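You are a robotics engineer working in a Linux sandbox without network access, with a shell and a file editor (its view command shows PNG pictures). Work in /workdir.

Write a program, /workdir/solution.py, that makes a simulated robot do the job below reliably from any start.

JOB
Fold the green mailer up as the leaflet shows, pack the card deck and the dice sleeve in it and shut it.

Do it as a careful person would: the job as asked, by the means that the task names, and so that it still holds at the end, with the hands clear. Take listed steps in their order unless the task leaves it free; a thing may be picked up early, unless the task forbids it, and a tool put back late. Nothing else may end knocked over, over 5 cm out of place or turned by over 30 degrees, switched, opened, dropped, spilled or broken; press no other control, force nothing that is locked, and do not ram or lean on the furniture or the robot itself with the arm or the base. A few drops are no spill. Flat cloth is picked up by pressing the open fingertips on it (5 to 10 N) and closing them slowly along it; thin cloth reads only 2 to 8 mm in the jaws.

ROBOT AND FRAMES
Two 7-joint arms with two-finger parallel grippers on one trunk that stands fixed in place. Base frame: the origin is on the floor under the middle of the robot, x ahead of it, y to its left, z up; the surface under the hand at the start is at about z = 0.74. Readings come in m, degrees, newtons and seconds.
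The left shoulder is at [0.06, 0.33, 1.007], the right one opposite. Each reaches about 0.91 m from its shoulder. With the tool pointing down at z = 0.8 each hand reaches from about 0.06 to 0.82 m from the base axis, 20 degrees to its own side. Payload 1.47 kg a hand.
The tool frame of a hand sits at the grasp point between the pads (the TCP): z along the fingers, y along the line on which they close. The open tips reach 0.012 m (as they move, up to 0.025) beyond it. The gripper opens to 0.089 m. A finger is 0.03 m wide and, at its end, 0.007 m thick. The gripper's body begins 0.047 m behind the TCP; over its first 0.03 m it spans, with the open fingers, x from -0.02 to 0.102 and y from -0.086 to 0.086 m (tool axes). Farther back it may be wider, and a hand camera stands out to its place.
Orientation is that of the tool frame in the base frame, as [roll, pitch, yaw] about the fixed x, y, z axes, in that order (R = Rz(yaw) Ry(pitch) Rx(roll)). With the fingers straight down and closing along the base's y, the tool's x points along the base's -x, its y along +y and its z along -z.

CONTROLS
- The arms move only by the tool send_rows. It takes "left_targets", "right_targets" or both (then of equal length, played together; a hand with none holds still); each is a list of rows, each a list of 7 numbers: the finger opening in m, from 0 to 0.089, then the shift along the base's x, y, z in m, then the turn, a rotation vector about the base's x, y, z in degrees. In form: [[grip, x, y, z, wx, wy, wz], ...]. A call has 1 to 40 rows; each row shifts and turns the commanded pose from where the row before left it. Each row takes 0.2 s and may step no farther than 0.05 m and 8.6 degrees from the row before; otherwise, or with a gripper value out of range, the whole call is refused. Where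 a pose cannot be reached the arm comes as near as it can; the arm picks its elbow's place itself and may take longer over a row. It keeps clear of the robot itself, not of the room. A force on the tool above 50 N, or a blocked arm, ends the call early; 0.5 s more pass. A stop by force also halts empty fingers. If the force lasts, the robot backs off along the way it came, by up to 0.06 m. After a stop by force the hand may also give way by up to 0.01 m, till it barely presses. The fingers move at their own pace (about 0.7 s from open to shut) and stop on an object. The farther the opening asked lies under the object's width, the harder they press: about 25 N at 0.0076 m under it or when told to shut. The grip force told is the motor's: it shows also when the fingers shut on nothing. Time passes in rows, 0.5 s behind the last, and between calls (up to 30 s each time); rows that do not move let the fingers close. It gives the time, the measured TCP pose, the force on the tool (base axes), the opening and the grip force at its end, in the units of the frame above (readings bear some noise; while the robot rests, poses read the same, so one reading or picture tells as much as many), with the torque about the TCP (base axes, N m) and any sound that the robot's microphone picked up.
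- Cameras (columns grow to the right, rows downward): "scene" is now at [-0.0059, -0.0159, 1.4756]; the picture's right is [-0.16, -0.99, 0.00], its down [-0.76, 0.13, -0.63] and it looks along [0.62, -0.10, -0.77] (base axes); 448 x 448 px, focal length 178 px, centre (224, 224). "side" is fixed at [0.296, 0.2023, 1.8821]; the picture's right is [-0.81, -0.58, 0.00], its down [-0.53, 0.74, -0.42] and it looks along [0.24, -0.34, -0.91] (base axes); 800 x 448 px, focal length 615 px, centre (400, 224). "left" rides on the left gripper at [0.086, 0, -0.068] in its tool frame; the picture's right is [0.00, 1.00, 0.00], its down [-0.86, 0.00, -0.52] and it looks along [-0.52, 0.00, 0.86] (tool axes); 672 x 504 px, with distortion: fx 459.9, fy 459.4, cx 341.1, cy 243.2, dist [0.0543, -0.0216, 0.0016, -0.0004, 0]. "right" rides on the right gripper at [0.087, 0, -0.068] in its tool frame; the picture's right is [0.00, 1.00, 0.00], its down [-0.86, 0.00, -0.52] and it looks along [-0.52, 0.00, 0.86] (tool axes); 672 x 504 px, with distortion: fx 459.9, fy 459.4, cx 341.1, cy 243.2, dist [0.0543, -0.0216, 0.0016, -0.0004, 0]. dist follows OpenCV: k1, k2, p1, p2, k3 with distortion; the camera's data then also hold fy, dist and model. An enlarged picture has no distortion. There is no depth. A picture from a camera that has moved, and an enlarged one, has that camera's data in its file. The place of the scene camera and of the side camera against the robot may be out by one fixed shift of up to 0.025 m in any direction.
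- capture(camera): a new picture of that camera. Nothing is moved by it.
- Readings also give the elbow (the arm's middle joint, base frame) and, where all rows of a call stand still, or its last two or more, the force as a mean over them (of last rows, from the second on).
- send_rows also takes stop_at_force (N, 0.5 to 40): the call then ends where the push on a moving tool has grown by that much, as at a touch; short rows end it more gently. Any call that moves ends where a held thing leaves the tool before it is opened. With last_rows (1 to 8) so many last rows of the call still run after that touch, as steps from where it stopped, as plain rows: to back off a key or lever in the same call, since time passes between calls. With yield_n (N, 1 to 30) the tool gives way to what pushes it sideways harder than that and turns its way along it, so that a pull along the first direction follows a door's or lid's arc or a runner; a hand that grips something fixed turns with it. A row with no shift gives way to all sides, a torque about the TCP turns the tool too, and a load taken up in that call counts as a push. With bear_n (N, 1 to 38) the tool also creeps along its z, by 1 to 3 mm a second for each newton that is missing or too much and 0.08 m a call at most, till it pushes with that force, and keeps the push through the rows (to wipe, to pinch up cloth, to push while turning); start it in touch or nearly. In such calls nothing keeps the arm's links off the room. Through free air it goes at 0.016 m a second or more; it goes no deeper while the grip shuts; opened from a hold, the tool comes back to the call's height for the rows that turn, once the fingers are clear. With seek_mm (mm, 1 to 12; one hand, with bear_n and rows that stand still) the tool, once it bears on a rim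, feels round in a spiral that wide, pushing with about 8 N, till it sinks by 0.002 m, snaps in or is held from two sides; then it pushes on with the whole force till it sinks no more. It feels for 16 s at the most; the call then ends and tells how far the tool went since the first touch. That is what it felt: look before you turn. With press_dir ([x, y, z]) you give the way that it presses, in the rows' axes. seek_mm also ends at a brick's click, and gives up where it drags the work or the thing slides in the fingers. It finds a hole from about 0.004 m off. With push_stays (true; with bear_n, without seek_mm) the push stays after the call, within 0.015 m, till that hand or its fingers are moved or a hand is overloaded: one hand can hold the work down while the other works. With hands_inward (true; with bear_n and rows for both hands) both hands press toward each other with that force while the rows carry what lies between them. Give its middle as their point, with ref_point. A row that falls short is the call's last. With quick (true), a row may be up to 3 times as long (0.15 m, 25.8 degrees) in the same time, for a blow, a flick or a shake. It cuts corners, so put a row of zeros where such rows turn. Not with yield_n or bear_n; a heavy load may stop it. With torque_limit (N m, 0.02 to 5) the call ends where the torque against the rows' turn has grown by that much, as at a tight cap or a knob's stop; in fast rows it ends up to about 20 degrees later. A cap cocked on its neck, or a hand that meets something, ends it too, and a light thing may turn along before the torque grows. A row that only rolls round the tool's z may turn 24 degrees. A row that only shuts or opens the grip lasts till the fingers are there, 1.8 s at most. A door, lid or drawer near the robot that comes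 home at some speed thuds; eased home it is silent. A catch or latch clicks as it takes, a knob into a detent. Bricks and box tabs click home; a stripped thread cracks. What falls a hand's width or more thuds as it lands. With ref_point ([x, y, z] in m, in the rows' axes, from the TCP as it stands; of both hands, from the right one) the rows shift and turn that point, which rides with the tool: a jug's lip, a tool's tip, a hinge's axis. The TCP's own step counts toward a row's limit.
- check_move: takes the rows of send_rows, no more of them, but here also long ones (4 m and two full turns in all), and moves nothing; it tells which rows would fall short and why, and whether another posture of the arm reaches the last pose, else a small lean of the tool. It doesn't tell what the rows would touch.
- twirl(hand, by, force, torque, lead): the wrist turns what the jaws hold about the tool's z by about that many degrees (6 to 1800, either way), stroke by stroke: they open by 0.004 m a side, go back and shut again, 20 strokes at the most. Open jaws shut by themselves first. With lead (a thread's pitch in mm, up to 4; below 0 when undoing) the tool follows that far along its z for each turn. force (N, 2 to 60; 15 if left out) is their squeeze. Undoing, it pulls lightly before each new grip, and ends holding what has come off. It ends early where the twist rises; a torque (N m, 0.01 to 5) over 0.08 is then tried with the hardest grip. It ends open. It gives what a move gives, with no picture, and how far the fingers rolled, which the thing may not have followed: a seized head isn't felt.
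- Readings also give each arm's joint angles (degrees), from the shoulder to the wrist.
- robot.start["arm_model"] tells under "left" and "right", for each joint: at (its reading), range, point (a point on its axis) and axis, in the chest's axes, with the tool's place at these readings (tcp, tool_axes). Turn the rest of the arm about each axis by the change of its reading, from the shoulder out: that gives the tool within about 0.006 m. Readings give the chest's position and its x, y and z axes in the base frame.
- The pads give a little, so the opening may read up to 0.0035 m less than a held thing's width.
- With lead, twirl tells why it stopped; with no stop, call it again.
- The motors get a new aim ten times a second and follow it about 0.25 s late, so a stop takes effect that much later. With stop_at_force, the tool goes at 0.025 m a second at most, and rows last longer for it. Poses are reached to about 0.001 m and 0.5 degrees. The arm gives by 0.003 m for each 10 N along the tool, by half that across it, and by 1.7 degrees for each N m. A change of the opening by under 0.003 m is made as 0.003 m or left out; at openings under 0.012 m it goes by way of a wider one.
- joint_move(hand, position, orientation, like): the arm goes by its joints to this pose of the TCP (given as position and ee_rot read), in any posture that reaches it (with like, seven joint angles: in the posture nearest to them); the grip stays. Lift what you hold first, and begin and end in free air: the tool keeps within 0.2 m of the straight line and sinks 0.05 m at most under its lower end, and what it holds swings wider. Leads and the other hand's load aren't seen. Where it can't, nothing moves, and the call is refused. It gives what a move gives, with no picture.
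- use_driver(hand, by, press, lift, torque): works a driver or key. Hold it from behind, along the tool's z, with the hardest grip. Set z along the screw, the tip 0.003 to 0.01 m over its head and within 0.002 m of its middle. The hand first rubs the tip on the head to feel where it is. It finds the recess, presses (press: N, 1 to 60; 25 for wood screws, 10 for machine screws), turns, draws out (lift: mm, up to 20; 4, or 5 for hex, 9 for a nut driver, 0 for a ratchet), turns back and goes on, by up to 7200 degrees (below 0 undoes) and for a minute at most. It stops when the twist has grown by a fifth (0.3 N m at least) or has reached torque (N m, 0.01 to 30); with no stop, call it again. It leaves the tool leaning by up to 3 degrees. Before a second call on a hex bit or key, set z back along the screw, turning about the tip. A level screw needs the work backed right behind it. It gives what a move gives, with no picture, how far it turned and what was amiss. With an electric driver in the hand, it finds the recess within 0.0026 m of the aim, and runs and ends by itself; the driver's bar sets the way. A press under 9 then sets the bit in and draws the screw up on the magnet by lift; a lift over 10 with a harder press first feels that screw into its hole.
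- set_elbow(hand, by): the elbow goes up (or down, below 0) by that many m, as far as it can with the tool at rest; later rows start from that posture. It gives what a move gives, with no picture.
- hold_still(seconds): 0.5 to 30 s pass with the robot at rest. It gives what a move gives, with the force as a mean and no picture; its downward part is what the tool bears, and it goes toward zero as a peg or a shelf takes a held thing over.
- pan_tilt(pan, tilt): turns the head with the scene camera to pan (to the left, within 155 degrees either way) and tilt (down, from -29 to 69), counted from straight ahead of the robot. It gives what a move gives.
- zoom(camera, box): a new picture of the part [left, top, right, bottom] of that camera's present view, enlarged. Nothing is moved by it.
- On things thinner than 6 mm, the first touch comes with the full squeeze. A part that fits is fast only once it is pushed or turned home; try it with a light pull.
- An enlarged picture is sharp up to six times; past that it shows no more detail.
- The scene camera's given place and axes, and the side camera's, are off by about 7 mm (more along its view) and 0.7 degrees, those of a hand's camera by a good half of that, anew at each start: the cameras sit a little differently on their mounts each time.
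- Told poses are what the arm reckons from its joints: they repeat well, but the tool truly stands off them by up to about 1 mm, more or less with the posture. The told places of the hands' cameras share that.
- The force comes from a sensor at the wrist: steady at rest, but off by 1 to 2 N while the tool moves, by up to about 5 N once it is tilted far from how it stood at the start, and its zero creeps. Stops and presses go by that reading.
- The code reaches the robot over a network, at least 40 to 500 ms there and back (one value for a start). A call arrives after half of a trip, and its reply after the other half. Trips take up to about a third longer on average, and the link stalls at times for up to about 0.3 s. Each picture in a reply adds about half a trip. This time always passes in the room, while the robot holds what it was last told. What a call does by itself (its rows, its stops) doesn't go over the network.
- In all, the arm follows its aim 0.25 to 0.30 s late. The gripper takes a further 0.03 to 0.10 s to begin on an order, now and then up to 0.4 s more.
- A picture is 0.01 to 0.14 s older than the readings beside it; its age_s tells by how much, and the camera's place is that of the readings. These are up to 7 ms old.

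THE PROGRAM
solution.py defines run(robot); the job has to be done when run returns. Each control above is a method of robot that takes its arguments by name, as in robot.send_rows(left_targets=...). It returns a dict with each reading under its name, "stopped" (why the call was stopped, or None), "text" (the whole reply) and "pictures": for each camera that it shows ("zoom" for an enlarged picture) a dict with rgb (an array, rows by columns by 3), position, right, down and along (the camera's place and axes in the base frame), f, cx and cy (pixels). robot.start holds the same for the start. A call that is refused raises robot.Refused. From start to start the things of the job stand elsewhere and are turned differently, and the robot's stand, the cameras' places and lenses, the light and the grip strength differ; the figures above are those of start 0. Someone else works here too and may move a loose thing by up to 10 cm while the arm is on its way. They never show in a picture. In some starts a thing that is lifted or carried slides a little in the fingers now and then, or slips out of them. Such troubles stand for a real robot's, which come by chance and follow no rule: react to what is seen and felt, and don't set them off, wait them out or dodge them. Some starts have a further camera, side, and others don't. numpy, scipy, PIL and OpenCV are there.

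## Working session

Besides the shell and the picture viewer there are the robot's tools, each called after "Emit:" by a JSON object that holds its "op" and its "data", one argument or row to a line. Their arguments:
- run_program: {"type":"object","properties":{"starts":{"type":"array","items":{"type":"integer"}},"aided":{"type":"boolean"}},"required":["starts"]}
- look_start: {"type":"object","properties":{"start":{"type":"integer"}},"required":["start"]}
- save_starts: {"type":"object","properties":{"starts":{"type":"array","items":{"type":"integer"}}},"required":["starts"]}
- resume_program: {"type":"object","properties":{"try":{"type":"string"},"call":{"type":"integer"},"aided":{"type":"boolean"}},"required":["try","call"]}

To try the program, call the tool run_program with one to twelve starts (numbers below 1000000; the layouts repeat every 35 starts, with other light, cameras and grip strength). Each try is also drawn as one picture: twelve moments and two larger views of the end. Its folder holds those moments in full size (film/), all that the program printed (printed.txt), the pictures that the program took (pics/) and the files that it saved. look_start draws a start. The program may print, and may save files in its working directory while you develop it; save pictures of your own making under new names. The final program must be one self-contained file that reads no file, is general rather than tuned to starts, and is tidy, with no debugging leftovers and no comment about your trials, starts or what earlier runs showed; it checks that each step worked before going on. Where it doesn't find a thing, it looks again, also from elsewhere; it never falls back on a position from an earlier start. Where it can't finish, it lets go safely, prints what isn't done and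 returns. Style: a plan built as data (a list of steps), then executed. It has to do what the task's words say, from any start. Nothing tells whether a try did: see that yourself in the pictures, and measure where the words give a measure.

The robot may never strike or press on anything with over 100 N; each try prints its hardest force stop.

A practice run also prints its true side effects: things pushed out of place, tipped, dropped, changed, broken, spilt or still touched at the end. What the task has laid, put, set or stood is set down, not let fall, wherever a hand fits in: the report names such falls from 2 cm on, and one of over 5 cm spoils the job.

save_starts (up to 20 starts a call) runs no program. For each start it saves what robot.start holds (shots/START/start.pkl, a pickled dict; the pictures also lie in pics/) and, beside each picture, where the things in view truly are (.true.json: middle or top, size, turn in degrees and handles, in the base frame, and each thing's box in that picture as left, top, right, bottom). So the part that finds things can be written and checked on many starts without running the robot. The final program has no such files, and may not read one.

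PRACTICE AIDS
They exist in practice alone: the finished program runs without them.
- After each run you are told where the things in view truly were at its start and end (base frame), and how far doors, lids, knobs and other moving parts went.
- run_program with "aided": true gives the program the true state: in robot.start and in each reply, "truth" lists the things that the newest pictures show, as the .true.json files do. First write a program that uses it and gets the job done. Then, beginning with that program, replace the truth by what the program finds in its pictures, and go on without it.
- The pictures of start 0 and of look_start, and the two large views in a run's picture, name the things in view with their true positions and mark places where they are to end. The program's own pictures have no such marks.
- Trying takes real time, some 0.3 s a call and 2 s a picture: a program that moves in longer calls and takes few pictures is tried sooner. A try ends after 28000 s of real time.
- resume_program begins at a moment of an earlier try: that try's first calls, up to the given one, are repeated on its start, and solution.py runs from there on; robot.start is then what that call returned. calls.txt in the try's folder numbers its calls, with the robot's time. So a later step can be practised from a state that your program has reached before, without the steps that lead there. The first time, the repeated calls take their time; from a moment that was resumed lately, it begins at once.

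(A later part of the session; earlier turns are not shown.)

```bash
cd /workdir && ls dev && cat dev/core.py
```

```text
core.py
dry.py
e1.py
geo.py
grid.py
last.sh
lib0.py
many.sh
mk.sh
opt_ear.py
sheet.py
st.py
vis.py
import math
import numpy as np
from scipy.spatial.transform import Rotation as Rot
import builtins,pickle; _q=[]
np.set_printoptions(suppress=True,precision=4,linewidth=200)
_log=open('log.txt','w')
def print(*a): builtins.print(*a,file=_log,flush=True)
L,R='left','right'
HAND={-1:L,1:R}
dn=(0,0,-1); JOINTS=False
def unit(v):
    v=np.asarray(v,float); return v/np.linalg.norm(v)
def sind(a): return math.sin(math.radians(a))
def cosd(a): return math.cos(math.radians(a))
def lerp(a,b,t): return a+(b-a)*t
def turn(axis,deg,through=(0,0,0)):
    T=np.eye(4); T[:3,:3]=Rot.from_rotvec(unit(axis)*math.radians(deg)).as_matrix(); T[:3,3]=through-T[:3,:3]@np.asarray(through,float); return T
def shift(*d):
    T=np.eye(4); T[:3,3]=d; return T
def apply(T,p): return np.asarray(p,float)@T[:3,:3].T+T[:3,3]
def tipz(g): return 55*math.sqrt(1-((g/2-9)/55)**2)-30.6
def tool(at,z,x,g=0,y=0,back=0):
    "pose (mm) whose point y across, `back` behind the finger tips lies at `at`"
    z=unit(z); x=np.asarray(x,float); x=unit(x-z*(x@z)); T=np.eye(4); T[:3,:3]=np.column_stack([x,np.cross(z,x),z])
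    T[:3,3]=np.asarray(at,float)-T[:3,:3]@[0,y,tipz(g)-back]; return T
def between(A,B,t):
    T=np.eye(4); T[:3,3]=lerp(A[:3,3],B[:3,3],t); T[:3,:3]=Rot.from_rotvec(Rot.from_matrix(B[:3,:3]@A[:3,:3].T).as_rotvec()*t).as_matrix()@A[:3,:3]; return T
def mirror(half): return half+[(-u,v) for u,v in half[::-1]]
PANELS={'base':(None,None,None,mirror([(90.5,-53.5),(90.5,53.5)])),
 'front':('base',(0,-53.5),(0,-1),mirror([(88.5,-53.5),(88.5,-114),(11,-114),(8,-106),(3,-103)])),
 'back':('base',(0,53.5),(0,1),mirror([(88.5,53.5),(88.5,115.5)])),
 'lid':('back',(0,115.5),(0,1),mirror([(83,115.5),(83,219.5)])),
 'tuck':('lid',(0,219.5),(0,1),mirror([(79.5,219.5),(79.5,253),(77,264),(69,272),(58,275)]))}
for s,n in((-1,'l'),(1,'r')):
    f=lambda pts:[(s*u,v) for u,v in pts]
    PANELS['fear'+n]=('front',(s*88.3,0),(s,0),f([(88.3,-55.5),(133,-55.5),(136,-59),(136,-97),(112,-111),(88.3,-112.5)]))
    PANELS['bear'+n]=('back',(s*88.3,0),(s,0),f([(88.3,55.5),(133,55.5),(136,59),(136,98),(112,112),(88.3,113.5)]))
    PANELS['outer'+n]=('base',(s*90.5,0),(s,0),f([(90.5,-54.3),(152.3,-54.3),(152.3,54.3),(90.5,54.3)]))
    PANELS['top'+n]=('outer'+n,(s*152.3,0),(s,0),f([(152.3,-51.5),(156.8,-51.5),(156.8,51.5),(152.3,51.5)]))
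    PANELS['inner'+n]=('top'+n,(s*156.8,0),(s,0),f([(156.8,-51.5),(216,-49),(216,49),(156.8,51.5)]))
    PANELS['wing'+n]=('lid',(s*83,0),(s,0),f([(83,118),(88,118),(101,123),(117,135),(135,161),(135,196),(83,214)]))
SIDE={-1:'l',1:'r'}
class Mailer:
    def __init__(s,pose): s.pose=pose; s.a={n:0.0 for n in PANELS}
    def T(s,n='base'):
        p,o,d,_=PANELS[n]
        return s.pose if p is None else s.T(p)@turn((d[1],-d[0],0),s.a[n],(*o,0))
def flat(x,y,yaw): return shift(x,y,740.75)@turn((0,0,1),yaw)
class Kin:
    def __init__(s,start,h):
        m=start['arm_model'][h]; c=np.array(start['chest position']); A=np.array(start['chest axes']).T
        s.at=np.radians(m['at']); s.lim=np.radians(m['range']); s.pt=(np.array(m['point'])@A.T+c)*1000
        s.ax=np.array([unit(a) for a in np.array(m['axis'])@A.T]); s.T=np.eye(4); s.T[:3,3]=(A@np.array(m['tcp'])+c)*1000; s.T[:3,:3]=Rot.from_matrix(A@np.array(m['tool_axes']).T).as_matrix()
        s.K=np.zeros((7,4,4)); s.K[:,:3,:3]=np.cross(np.eye(3),s.ax[:,None]); s.K[:,:3,3]=np.cross(s.pt,s.ax); s.KK=s.K@s.K
    def fk(s,q):
        "q: (n,7) -> tool poses, joint points, joint axes"
        d=(q-s.at)[...,None,None]; M=np.eye(4)+np.sin(d)*s.K+(1-np.cos(d))*s.KK
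        for i in range(1,7): M[:,i]=M[:,i-1]@M[:,i]
        Rm=M[...,:3,:3]; return M[:,6]@s.T,(Rm@s.pt[...,None])[...,0]+M[...,:3,3],(Rm@s.ax[...,None])[...,0]
    def ik(s,T,q,it=8,free=np.ones(7)):
        "joint limits are not enforced"
        for _ in range(it):
            F,P,W=s.fk(q); e=np.hstack([T[:3,3]-F[:,:3,3],300*Rot.from_matrix(T[:3,:3]@F[:,:3,:3].transpose(0,2,1)).as_rotvec()])
            Jt=np.concatenate([np.cross(W,F[:,None,:3,3]-P),300*W],2)*free[:,None]
            d=(Jt@np.linalg.solve(Jt.transpose(0,2,1)@Jt+100*np.eye(6),e[...,None]))[...,0]
            q=q+d*np.minimum(1,0.4/(np.abs(d).max(1,keepdims=True)+1e-9))
        return q,np.linalg.norm(e,axis=1),P
    def ease(s,q,e,P):
        "degrees to spare"
        m=np.degrees(np.minimum(q-s.lim[:,0],s.lim[:,1]-q)).min(1); Q=np.degrees(q)
        arm=lerp(P[:,3,None],P[:,4,None],np.linspace(0,1,4)[:,None]); trunk=(np.hypot(arm[...,0],arm[...,1]).min(1)-110)/2; low=(arm[...,2].min(1)-820)/2
        return np.minimum.reduce([m,Q[:,3]-25,Q[:,5]+5,trunk,low])-10*np.maximum(e-2,0)
    def best(s,poses):
        "the posture at the first pose from which the others are followed most easily"
        T=poses[0]; w=T[:3,3]-T[:3,2]*250-s.pt[0]; a=math.atan2(w[1],w[0])*np.sign(s.ax[0][2])
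        q=np.array([[a-0.8*q3,0.1+0.2*abs(q3),q3,1.8,0,1.2,0] for q3 in np.radians(np.arange(-60,61,15))]); q=np.vstack([q,q*[0,-2,1,1,1,1,1]+[a,0,0,0,0,0,0]-np.outer(q[:,2],[.8,0,0,0,0,0,0])])
        q,e,P=s.ik(T,q,40,np.array([1,1,0,1,1,1,1.])); q0=q=(q+np.pi)%(2*np.pi)-np.pi; m=s.ease(q,e,P)
        for A,B in zip(poses,poses[1:]):
            n=1+int(np.linalg.norm(B-A,axis=0)@[4,4,4,0.02])
            for k in range(1,n+1): q,e,P=s.ik(between(A,B,k/n),q,4); m=np.minimum(m,s.ease(q,e,P))
        k=np.argmax(np.minimum(m,30)-3*abs(q0[:,2])); return np.degrees(q0[k]),m[k]
TRUE={'front wall':'front','back wall':'back','lid':'lid','tuck flap':'tuck'}
for a,n in(('left','l'),('right','r')):
    TRUE.update({a+' front ear':'fear'+n,a+' back ear':'bear'+n,a+' outer wall':'outer'+n,a+' wall top':'top'+n,a+' inner wall':'inner'+n,a+' lid wing':'wing'+n})
class Bot:
    def __init__(s,robot):
        s.r=robot; s.n=0; s.side='pictures' not in robot.start or 'side' in robot.start['pictures'] or 'arm_model' not in robot.start; s.last=robot.start; s.cmd={}; s.grip={}; s.m=None; s.hook=getattr(robot,'hook',None) if hasattr(type(robot),'hook') else None
        s.kin={h:Kin(robot.start if 'arm_model' in robot.start else START17,h) for h in(L,R)}
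        for h in(L,R):
            s.cmd[h]=s.now(h); g=s.last[h+'_opening']*1000; s.grip[h]=0 if g<4 else min(89,g)
    def now(s,h):
        T=np.eye(4); T[:3,3]=np.array(s.last[h+'_position'])*1000; T[:3,:3]=Rot.from_euler('xyz',s.last[h+'_ee_rot'],degrees=True).as_matrix(); return T
    def jm(s,h,goal,*then,high=1050):
        raised=lambda T: shift(0,0,max(0,high-T[2,3]))@T
        if s.cmd[h][2,3]<high-20: s.go(h,raised(s.cmd[h]),step=45)
        T=raised(goal); q,m=s.kin[h].best([T,goal,*then]); kw=dict(like=[float(a) for a in q])
        if m<8 or JOINTS: print('  jm',h,np.round(q),'margin',round(m))
        s.last=s.r.joint_move(hand=h,position=[float(a) for a in T[:3,3]/1000],orientation=[float(a) for a in Rot.from_matrix(T[:3,:3]).as_euler('xyz',degrees=True)],**kw); s.cmd[h]=T; s.n+=1
        s.go(h,goal,step=45)
    def path(s,f,n,step=30,deg=7,hold=0,tag='',**opts):
        "f(t) -> {hand:(T,g)}"
        rows={}
        for i in range(1,n+1):
            k=1; tg={}
            for h,(T,g) in f(i/n).items():
                T0=s.cmd[h]; T=T0 if T is None else T; g=s.grip[h] if g is None else g
                d=T[:3,3]-T0[:3,3]; r=Rot.from_matrix(T[:3,:3]@T0[:3,:3].T).as_rotvec(degrees=True)
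                k=max(k,math.ceil(np.linalg.norm(d)/step-1e-6),math.ceil(np.linalg.norm(r)/deg-1e-6)); tg[h]=(d,r,g,T0,T)
            for h,(d,r,g,T0,T) in tg.items():
                rows.setdefault(h,[]).extend([[float(g/1000),*map(float,d/k/1000),*map(float,r/k)]]*k); s.grip[h]=g
            for j in range(1,k+1):
                for h,(d,r,g,T0,T) in tg.items(): s.cmd[h]=between(T0,T,j/k)
                if s.hook: s.hook(s,tag)
        for h in rows: rows[h]+=[[float(s.grip[h]/1000),0,0,0,0,0,0]]*hold
        N=len(next(iter(rows.values())))
        for i in range(0,N,40):
            s.last=s.r.send_rows(**{h+'_targets':r[i:i+40] for h,r in rows.items()},**opts)
            s.n+=1
            short=[k+': '+str(v) for k,v in s.last.items() if 'reach' in k]
            if s.last['stopped'] or short:
                print('  !!',tag,(s.last['stopped'] or '')[:90],*[x[:5]+x[55:220] for x in short])
                for h in rows: s.cmd[h]=s.now(h)
                break
        if tag: s.rep(tag,rows)
    def go(s,h,*poses,g=None,**k): s.path(lambda t:{h:(poses[round(t*len(poses))-1] if poses else None,g)},max(1,len(poses)),**k)
    def both(s,d,**k):
        n=max(len(v) for v in d.values())
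        s.path(lambda t:{h:v[min(round(t*n),len(v))-1] for h,v in d.items()},n,**k)
    def truth(s,cams=('side','scene')):
        T={}
        for c in [c for c in cams if c!='side' or s.side]:
            for t in s.r.capture(camera=c).get('truth',[]): T[t['name']]=t
        s.things=T
        if 'green mailer' in T:
            m=T['green mailer']; pose=flat(m['centre'][0]*1000,m['centre'][1]*1000,m['yaw'])
            if s.m is None: s.m=Mailer(pose)
            s.m.pose=pose
        for k,t in T.items():
            if 'now' in t: s.m.a[TRUE[k[13:]]]=t['now']
        if not s.hook: print('  truth',s.m.pose[:2,3],T.get('green mailer',{}).get('yaw'),' '.join(f'{k}={v:.0f}' for k,v in s.m.a.items() if abs(v)>0.9))
    def cap(s,cam):
        if not s.hook: s.r.capture(camera=cam)
    def shot(s,cam='side',size=230,at=(0,0,40)):
        if s.hook: return
        c=s.r.start.get('pictures',{}).get(cam) or s.r.capture(camera=cam)['pictures'][cam]; d=apply(s.m.pose,at)/1000-np.array(c['position']); z=d@c['along']
        x=c['cx']+c['f']*(d@c['right'])/z; y=c['cy']+c['f']*(d@c['down'])/z; r=size/1000*c['f']/z; H,W=c['rgb'].shape[:2]
        s.r.zoom(camera=cam,box=[int(max(0,x-r)),int(max(0,y-r)),int(min(W,x+r)),int(min(H,y+r))])
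    def rep(s,tag,hands):
        if s.hook: return
        o=f"{tag:7s} t={s.last['time_s']:.1f}"
        B=s.m.pose[:3,:3].T
        for h in hands:
            o+=f" |{h[0]} e={np.round(B@(s.now(h)-s.cmd[h])[:3,3]).astype(int)} F={np.round(B@np.array(s.last.get(h+'_mean force',s.last[h+'_force'])),1)} g={s.last[h+'_opening']*1000:.1f}"
            if JOINTS: o+=' '+str([round(a) for a in s.last[h+'_joint angles']]).replace(' ','')
        for t in s.last.get('truth',[]):
            if t['name']=='green mailer': o+=f" box={round(t['centre'][0]*1000)},{round(t['centre'][1]*1000)},{round(t['centre'][2]*1000)} y{t['yaw']:.0f} t{t['tilt']}"
        o+=' '+' '.join(f"{TRUE[t['name'][13:]]}={t['now']:.0f}" for t in s.last.get('truth',[]) if abs(t.get('now',0))>2.5)
        print(o,*[l for l in s.last.get('text','').splitlines() if any(w in l.lower() for w in('sound','click','thud','heard'))])
START17={'arm_model': {'left': {'at': [40.35, -9.85, -12.53, 118.29, -2.21, 71.33, -151.29], 'range': [[-175.0, 175.0], [-116.0, 118.0], [-175.0, 175.0], [-3.0, 181.0], [-175.0, 175.0], [-95.0, 178.0], [-175.0, 175.0]], 'point': [[0.06, 0.33, 0.0], [0.06, 0.33, 0.0], [0.0218, 0.3624, 0.2887], [0.0677, 0.3384, 0.2974], [0.3754, 0.1733, 0.2612], [0.3754, 0.1733, 0.2612], [0.4421, 0.1367, 0.1642]], 'axis': [[0.0, 0.0, -1.0], [0.6475, 0.7621, 0.0], [0.1303, -0.1107, -0.9853], [0.4692, 0.8823, -0.0371], [-0.8309, 0.4553, 0.32], [0.4804, 0.8771, -0.0006], [0.0001, 0.0006, 1.0]], 'slides': [False, False, False, False, False, False, False], 'tcp': [0.4421, 0.1366, 0.0144], 'tool_axes': [[-1.0, 0.0, 0.0001], [0.0, 1.0, -0.0006], [-0.0001, -0.0006, -1.0]]}, 'right': {'at': [78.91, -33.77, -45.38, 121.01, -23.53, 84.6, -138.83], 'range': [[-175.0, 175.0], [-116.0, 118.0], [-175.0, 175.0], [-3.0,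 181.0], [-175.0, 175.0], [-95.0, 178.0], [-175.0, 175.0]], 'point': [[0.06, -0.33, 0.0], [0.06, -0.33, 0.0], [0.0287, -0.4898, 0.2436], [0.0713, -0.4669, 0.2641], [0.3534, -0.2615, 0.3028], [0.3534, -0.2615, 0.3028], [0.4108, -0.2116, 0.2058]], 'axis': [[0.0, 0.0, 1.0], [-0.9813, 0.1923, 0.0], [-0.1069, -0.5454, 0.8313], [-0.5755, 0.7157, 0.3956], [0.75, 0.6548, -0.0937], [-0.6578, 0.7532, -0.0021], [0.0016, -0.0014, -1.0]], 'slides': [False, False, False, False, False, False, False], 'tcp': [0.411, -0.2118, 0.056], 'tool_axes': [[-1.0, 0.0007, -0.0016], [0.0007, 1.0, -0.0014], [0.0016, -0.0014, -1.0]]}}, 'chest position': [-0.0001, 0.0001, 1.0071], 'chest axes': [[1.0, 0.0, 0.0], [0.0, 1.0, 0.0], [0.0, 0.0, 1.0]]}
```

```bash
cd /workdir && cat dev/st.py && cat dev/e1.py && cat dev/mk.sh dev/last.sh dev/many.sh
```

```text
EDGE=330
def rest(a): return 0.56*a-6
def glide(b,holds,goal,n=None,**k):
    "hands ride on their panels while the model goes to goal (angles, or 'pose': f(t))"
    m=b.m; rel={h:np.linalg.inv(m.T(p))@b.cmd[h] for h,p in holds.items()}; a0=dict(m.a); P0=m.pose
    def f(t):
        for key,v in goal.items():
            if key=='pose': m.pose=v(t) if callable(v) else between(P0,v,t)
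            else: m.a[key]=lerp(a0[key],v,t)
        return {h:(m.T(p)@rel[h],None) for h,p in holds.items()}
    n=n or max([4]+[math.ceil(abs(v-a0[key])/6) for key,v in goal.items() if key!='pose'])
    b.path(f,n,**k)
def back_off(b,h,d,g=None,**k): b.go(h,b.cmd[h]@shift(0,0,-d),g=g,**k)
def mt(s,at,z,x,g=0,y=0,back=0):
    "tool pose given for the right side, mirrored for s=-1"
    M=np.array([s,1,1]); return tool(M*at,M*z,M*x,g,s*y,back)
def work_pose(): return flat(min(max(480,EDGE+100),EDGE+160),0,-90)
def find_edge(b):
    global EDGE
    if b.hook: return
    import cv2
    c=b.r.start['pictures']['scene']; X,Y=np.meshgrid(np.arange(180,520,2.),np.arange(-500,500,10.))
    d=np.dstack([X,Y,X*0+740])/1000-c['position']; z=d@c['along']
    I=cv2.remap(c['rgb'],np.float32(c['cx']+c['f']*(d@c['right'])/z-.5),np.float32(c['cy']+c['f']*(d@c['down'])/z-.5),cv2.INTER_LINEAR).astype(float)
    w=np.quantile(np.clip(I[...,0]-I[...,2],0,None),.6,axis=0); EDGE=float(X[0,np.argmax(w>0.65*np.median(w[-30:]))])+5; print('edge',EDGE)
def s_drag(b):
    m=b.m; G=flat(EDGE+62,0,-90)
    def tips(P,z):
        return {HAND[s]:(tool(apply(P,(s*120,10,z)),(0,s*.12,-1),(cosd(-35*s),sind(-35*s),0)),0) for s in(-1,1)}
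    for h,(T,g) in tips(m.pose,140).items(): b.jm(h,T)
    for k in range(4):
        P=m.pose; D=np.linalg.inv(G)@P; ang=abs(math.degrees(math.atan2(D[1,0],D[0,0])))
        if abs(D[1,3])<10 and abs(D[0,3])<30 and ang<4: break
        b.path(lambda t:tips(P,10),1,hold=2); b.path(lambda t:tips(P,-6),1,step=4)
        n=int(max(ang/4,np.linalg.norm(D[:2,3])/10))+2
        b.path(lambda t:tips(between(P,G,t*1.1),-6),n,tag='drag'); b.path(lambda t:tips(between(P,G,1.1),30),1); b.truth()
        if b.hook: m.pose=G
    b.go(L,G@mt(-1,(200,-50,140),(-0.25,0,-1),(1,0,0))); b.go(R,G@tool((100,30,100),(-0.25,0,-1),(1,0,0)),g=89)
def wall_grip(m,s,g=0,r=34,off=0): return m.T('front')@mt(s,(48,-53.5-r,off),(-0.25,1,0),(1,0,0),g)
def s_front(b):
    m=b.m; P=m.pose
    H=lambda z: P@tool((62,30,z),(-0.25,0,-1),(1,0,0),89)
    b.go(R,H(30),g=89); b.go(R,H(-2),step=10,tag='hold')
    g=60
    Q=lambda v,h: P@mt(-1,(50,v,h),(-0.25,0.25,-1),(1,0,0),g,y=g/2,back=15)
    b.jm(L,Q(-135,150))
    b.go(L,Q(-128,30),Q(-128,0),Q(-117,0),g=g,tag='pre')
    def f(k):
        a=78*k; m.a['front']=max(0,a-6); return {L:(Q(-53.5-58*cosd(a),58*sind(a)),g)}
    b.path(f,12,step=5,tag='lift'); b.truth()
    b.go(L,wall_grip(m,-1,40,40,15),g=40); b.go(L,wall_grip(m,-1),g=24,step=6,hold=2); b.go(L,g=0,hold=2,tag='pinch')
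    back_off(b,R,60); b.go(R,P@tool((260,60,220),(-0.4,0,-1),(0,1,0)),tag='away')
    glide(b,{L:'front'},{'front':146},tag='over',hold=10); glide(b,{L:'front'},{'front':80},tag='back')
    glide(b,{L:'front'},{'pose':work_pose()},n=8,tag='carry')
def rolled(m,P,s,a):
    m.a['outer'+SIDE[-s]]=a*1.37; return P@turn((0,1,0),-a*s,(-136*s,0,0))
def s_back(b):
    m=b.m; P=m.pose
    glide(b,{L:'front'},{'pose':lambda t:rolled(m,P,1,10*t)},n=4,tag='roll')
    be=25; d=np.array([-cosd(be),-sind(be),0])
    m.a['bearr']=30; E=m.T('bearr')@tool((102,78,0),d,(0,1,0)); m.a['bearr']=0
    low=apply(E,[(x,y,tipz(60)) for x in(-15.5,15.5) for y in(-36.5,36.5)])[:,2].min()-742
    S=lambda k,h: shift(*(P[:3,0]*k+[0,0,h-low]))@E
    b.jm(R,S(60,130)); b.go(R,S(45,0),g=60,tag='near'); b.go(R,S(-12,0),step=10,tag='on')
    m.a['bearr']=30; b.go(R,E,g=24,step=8,hold=2,tag='on2'); b.go(R,g=0,hold=2,tag='pinch2')
    glide(b,{L:'front',R:'bearr'},{'back':20,'bearr':35,'pose':lambda t:rolled(m,P,1,10*(1-t))},tag='down')
    b.go(L,g=30,hold=3); back_off(b,L,70); b.go(L,P@mt(-1,(240,-60,130),(-0.25,0,-1),(1,0,0)),tag='lfree')
    glide(b,{R:'bearr'},{'back':80,'bearr':0},tag='bk80')
    glide(b,{R:'bearr'},{'back':110,'bearr':-15},tag='bk110')
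    glide(b,{R:'bearr'},{'back':146,'bearr':-35},tag='bover',hold=10); glide(b,{R:'bearr'},{'back':79,'bearr':0},tag='bback')
    b.go(R,g=30,hold=3); back_off(b,R,70,tag='rfree'); b.truth()
def park(b,s): b.jm(HAND[s],tool((450,-330*s,1030),dn,(1,-s,0)))
def take_wall(b,s,to=86):
    m=b.m; h=HAND[s]
    b.go(h,wall_grip(m,s,0,120),g=40); b.go(h,wall_grip(m,s),step=15,hold=1); b.go(h,g=0,hold=2,tag='take')
    glide(b,{h:'front'},{'front':to},n=2)
def drop_wall(b,s):
    h=HAND[s]; b.go(h,g=25,hold=2); back_off(b,h,70)
def s_ears(b,s):
    m=b.m; P=m.pose; h=HAND[s]
    for ear,sg,z,x,way in(('bear',1,(-.7,.3,-1),(1,-1.2,0),[(175,70,90),(160,88,26),(126,84,22),(128,53,21),(117,31,21),(101,20,22),(82,18,22),(67,24,22),(57,33,22)]),
                          ('fear',-1,(-.3,0,-1),(1,0,0),[(126,90,110),(126,85,24),(125,73,24),(128,53,24),(122,34,24),(104,20,25),(85,16,25),(67,23,25),(57,33,25)])):
        W=[P@mt(s,(u,sg*v,w),z,x) for u,v,w in way]; n=ear+SIDE[s]
        if sg>0: b.jm(h,shift(0,0,60)@W[0])
        b.go(h,*W[:3],g=0,tag=n); m.a[n]=180
        b.go(h,*W[3:6],step=8,tag='mid'); b.go(h,*W[6:],step=8,hold=8,tag='end')
        b.go(h,P@mt(s,(62,sg*14,24),z,x),P@mt(s,(62,sg*8,100),z,x),tag='out'); m.a[n]=85
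THINGS={'deck':('card deck',-1,59,19,90),'dice':('dice sleeve',1,26,22,0)}
def over(p,az,z,g): return tool((p[0],p[1],740+z),dn,(cosd(az),sind(az),0),g)
def s_clear(b):
    for key,(name,s,w,hgt,da) in THINGS.items():
        t=b.things[name] if not b.hook else dict(centre=[.55,-s*.25],yaw=20); h=HAND[s]; p=np.array(t['centre'])*1000; az=(t['yaw']+da+90)%180-90
        b.jm(h,over(p,az,130,89)); b.go(h,over(p,az,4,w),g=min(89,w+40),hold=1); b.go(h,g=w-5,hold=2,tag='grip')
        q=(work_pose()[0,3]+40,-s*400)
        b.go(h,over(p,az,60,w),over(q,0,60,w),over(q,0,12,w)); b.go(h,over(q,0,4,w),step=4,tag='put'); b.go(h,g=min(89,w+30),hold=2); b.go(h,over(q,0,160,w))
def side_grip(m,s,z,v=2): return m.pose@mt(s,(88.3,v,z),(0,0.14,-1),(0,-1,0))
def carry(b,h,G):
    P=b.m.pose; up=shift(0,0,6)
    glide(b,{h:'base'},{'pose':up@P},n=1); glide(b,{h:'base'},{'pose':up@G},n=10); glide(b,{h:'base'},{'pose':G},n=2,tag='carry')
def take_side(b,s,*then):
    m=b.m; h=HAND[s]
    b.jm(h,side_grip(m,s,130),side_grip(m,s,35),*[side_grip(Mailer(G),s,35) for G in then]); b.go(h,side_grip(m,s,100),g=32); b.go(h,side_grip(m,s,35),step=15,hold=1); b.go(h,g=0,hold=2,tag='side')
def s_side(b,s):
    m=b.m; h=HAND[s]; o=HAND[-s]; n=SIDE[s]
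    carry(b,o,flat(510,-70*s,-90+22*s)); P=m.pose
    A=lambda u,z,lam,g=0,y=0: (P@mt(s,(u,0,z),(-sind(lam),0.14,-cosd(lam)),(0,-1,0),g,y=g/2+y),g)
    def run(*W,**k): b.path(lambda t:{h:W[round(t*len(W))-1]},len(W),**k)
    b.jm(h,*[A(*w)[0] for w in((245,130,45),(240,8,45),(100,73,36),(78,64,10),(50,60,0),(88,18,0))])
    tilt=lambda a: P@turn((0,1,0),-a*s,(-91*s,0,0))
    glide(b,{o:'base'},{'pose':lambda t:tilt(8*t)},n=3,tag='roll')
    run(A(240,10,45),A(205,10,45),step=15,tag='scoop')
    run(A(198,27,45),step=8); m.a['outer'+n]=20
    glide(b,{o:'base'},{'pose':lambda t:tilt(8*(1-t))},n=3,tag='unroll'); m.a['outer'+n]=90
    run(A(180,50,45),A(155,66,42),A(125,74,38),A(100,73,36),step=8,tag='up')
    m.a['top'+n]=80; run(*[A(90.5-14*sind(f),62.5+14*cosd(f),lam,y=7) for f,lam in((20,32),(45,26),(65,18),(80,10))],step=3,tag='r80')
    run(A(78,64,10,y=-7),A(77,56,10,y=-7),step=3,hold=2,tag='press')
    run(A(73,66,8,y=-7),A(52,67,0),step=4,tag='slide'); run(A(52,67,0,47),hold=3,tag='spread')
    for u,z,lam,g in((48,55,4,48),(52,42,4,42),(61,31,2,32),(70,25,0,22)):
        m.a['inner'+n]=max(0,math.degrees(math.atan2(u-48,62-z))*2-10)
        run(A(u,z,lam,g),step=5,tag=f'a{u}')
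    m.a['inner'+n]=100
    run(A(75,26,0,17),A(79,31,0,13),A(82,35,0,8),step=2,tag='lift'); run(A(88,37,0,0),hold=3,tag='sq0')
    for z in(22,12,4,-2): run(A(88,z,0,0),step=2,hold=1,tag='dn')
    b.go(h,b.now(h)); b.go(h,g=20,hold=3,tag='open'); run(A(78,90,0,20)); run(A(87,90,0),hold=1); run(A(87,68,0)); run(A(87,55,0),step=2,hold=2,tag='seat'); run(A(87,110,0)); b.truth()
    m.a['top'+n]=m.a['inner'+n]=90
JOINTS=True
def init(b,pose,**a):
    b.m=Mailer(pose); b.m.a.update(a)
    if not b.hook: b.truth()
def run(robot):
    b=Bot(robot); init(b,flat(510,-69,-67),front=91,back=91,fearl=90,bearl=85,fearr=90,bearr=90,outerr=90,topr=90,innerr=90); m=b.m
    if b.hook: b.jm(L,side_grip(m,-1,15)); b.grip[L]=0;  b.jm(R,side_grip(m,1,120))
    park(b,1); carry(b,L,flat(510,0,-90)); b.go(L,g=25,hold=2); back_off(b,L,80); park(b,-1); b.truth()
    take_side(b,1,flat(510,70,-112)); s_side(b,-1)
#!/bin/bash
cd /workdir; cat dev/core.py dev/st.py dev/e1.py > solution.py
#!/bin/bash
# log of the last run, with call numbers. usage: last.sh [tail lines] [regex of things to drop]
python3 - "$@" <<'PY'
import sys,glob,re
d=sorted(glob.glob('/workdir/runs/*'))[-1]; C=[(int(l.split()[0]),float(l.split()[1])) for l in open(d+'/calls.txt') if l[0].isdigit() and 'capture' not in l and 'zoom' not in l]
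print(d); out=[]
for l in open(d+'/log.txt'):
    m=re.search(r' t=([\d.]+)',l)
    if m and C: l=l.replace(m[0],' #%d'%min(C,key=lambda c:abs(c[1]-float(m[1])))[0],1)
    if len(sys.argv)>2: l=re.sub(sys.argv[2],'',l)
    out.append(re.sub(' +',' ',l).replace('[ ','[').rstrip()[:230])
print('\n'.join(out[-int(sys.argv[1]) if len(sys.argv)>1 else 0:])); print(open(d+'/printed.txt').read()[-700:])
PY
#!/bin/bash
# many.sh N regex : matching log lines of the last N runs
for d in $(ls -d /workdir/runs/* | tail -$1); do echo "== $(basename $d) $(tail -2 $d/printed.txt | cut -c1-200)"; grep -E "$2" $d/log.txt | sed -E 's/ +/ /g; s/\[ /[/g' | cut -c1-${3:-200}; done
```

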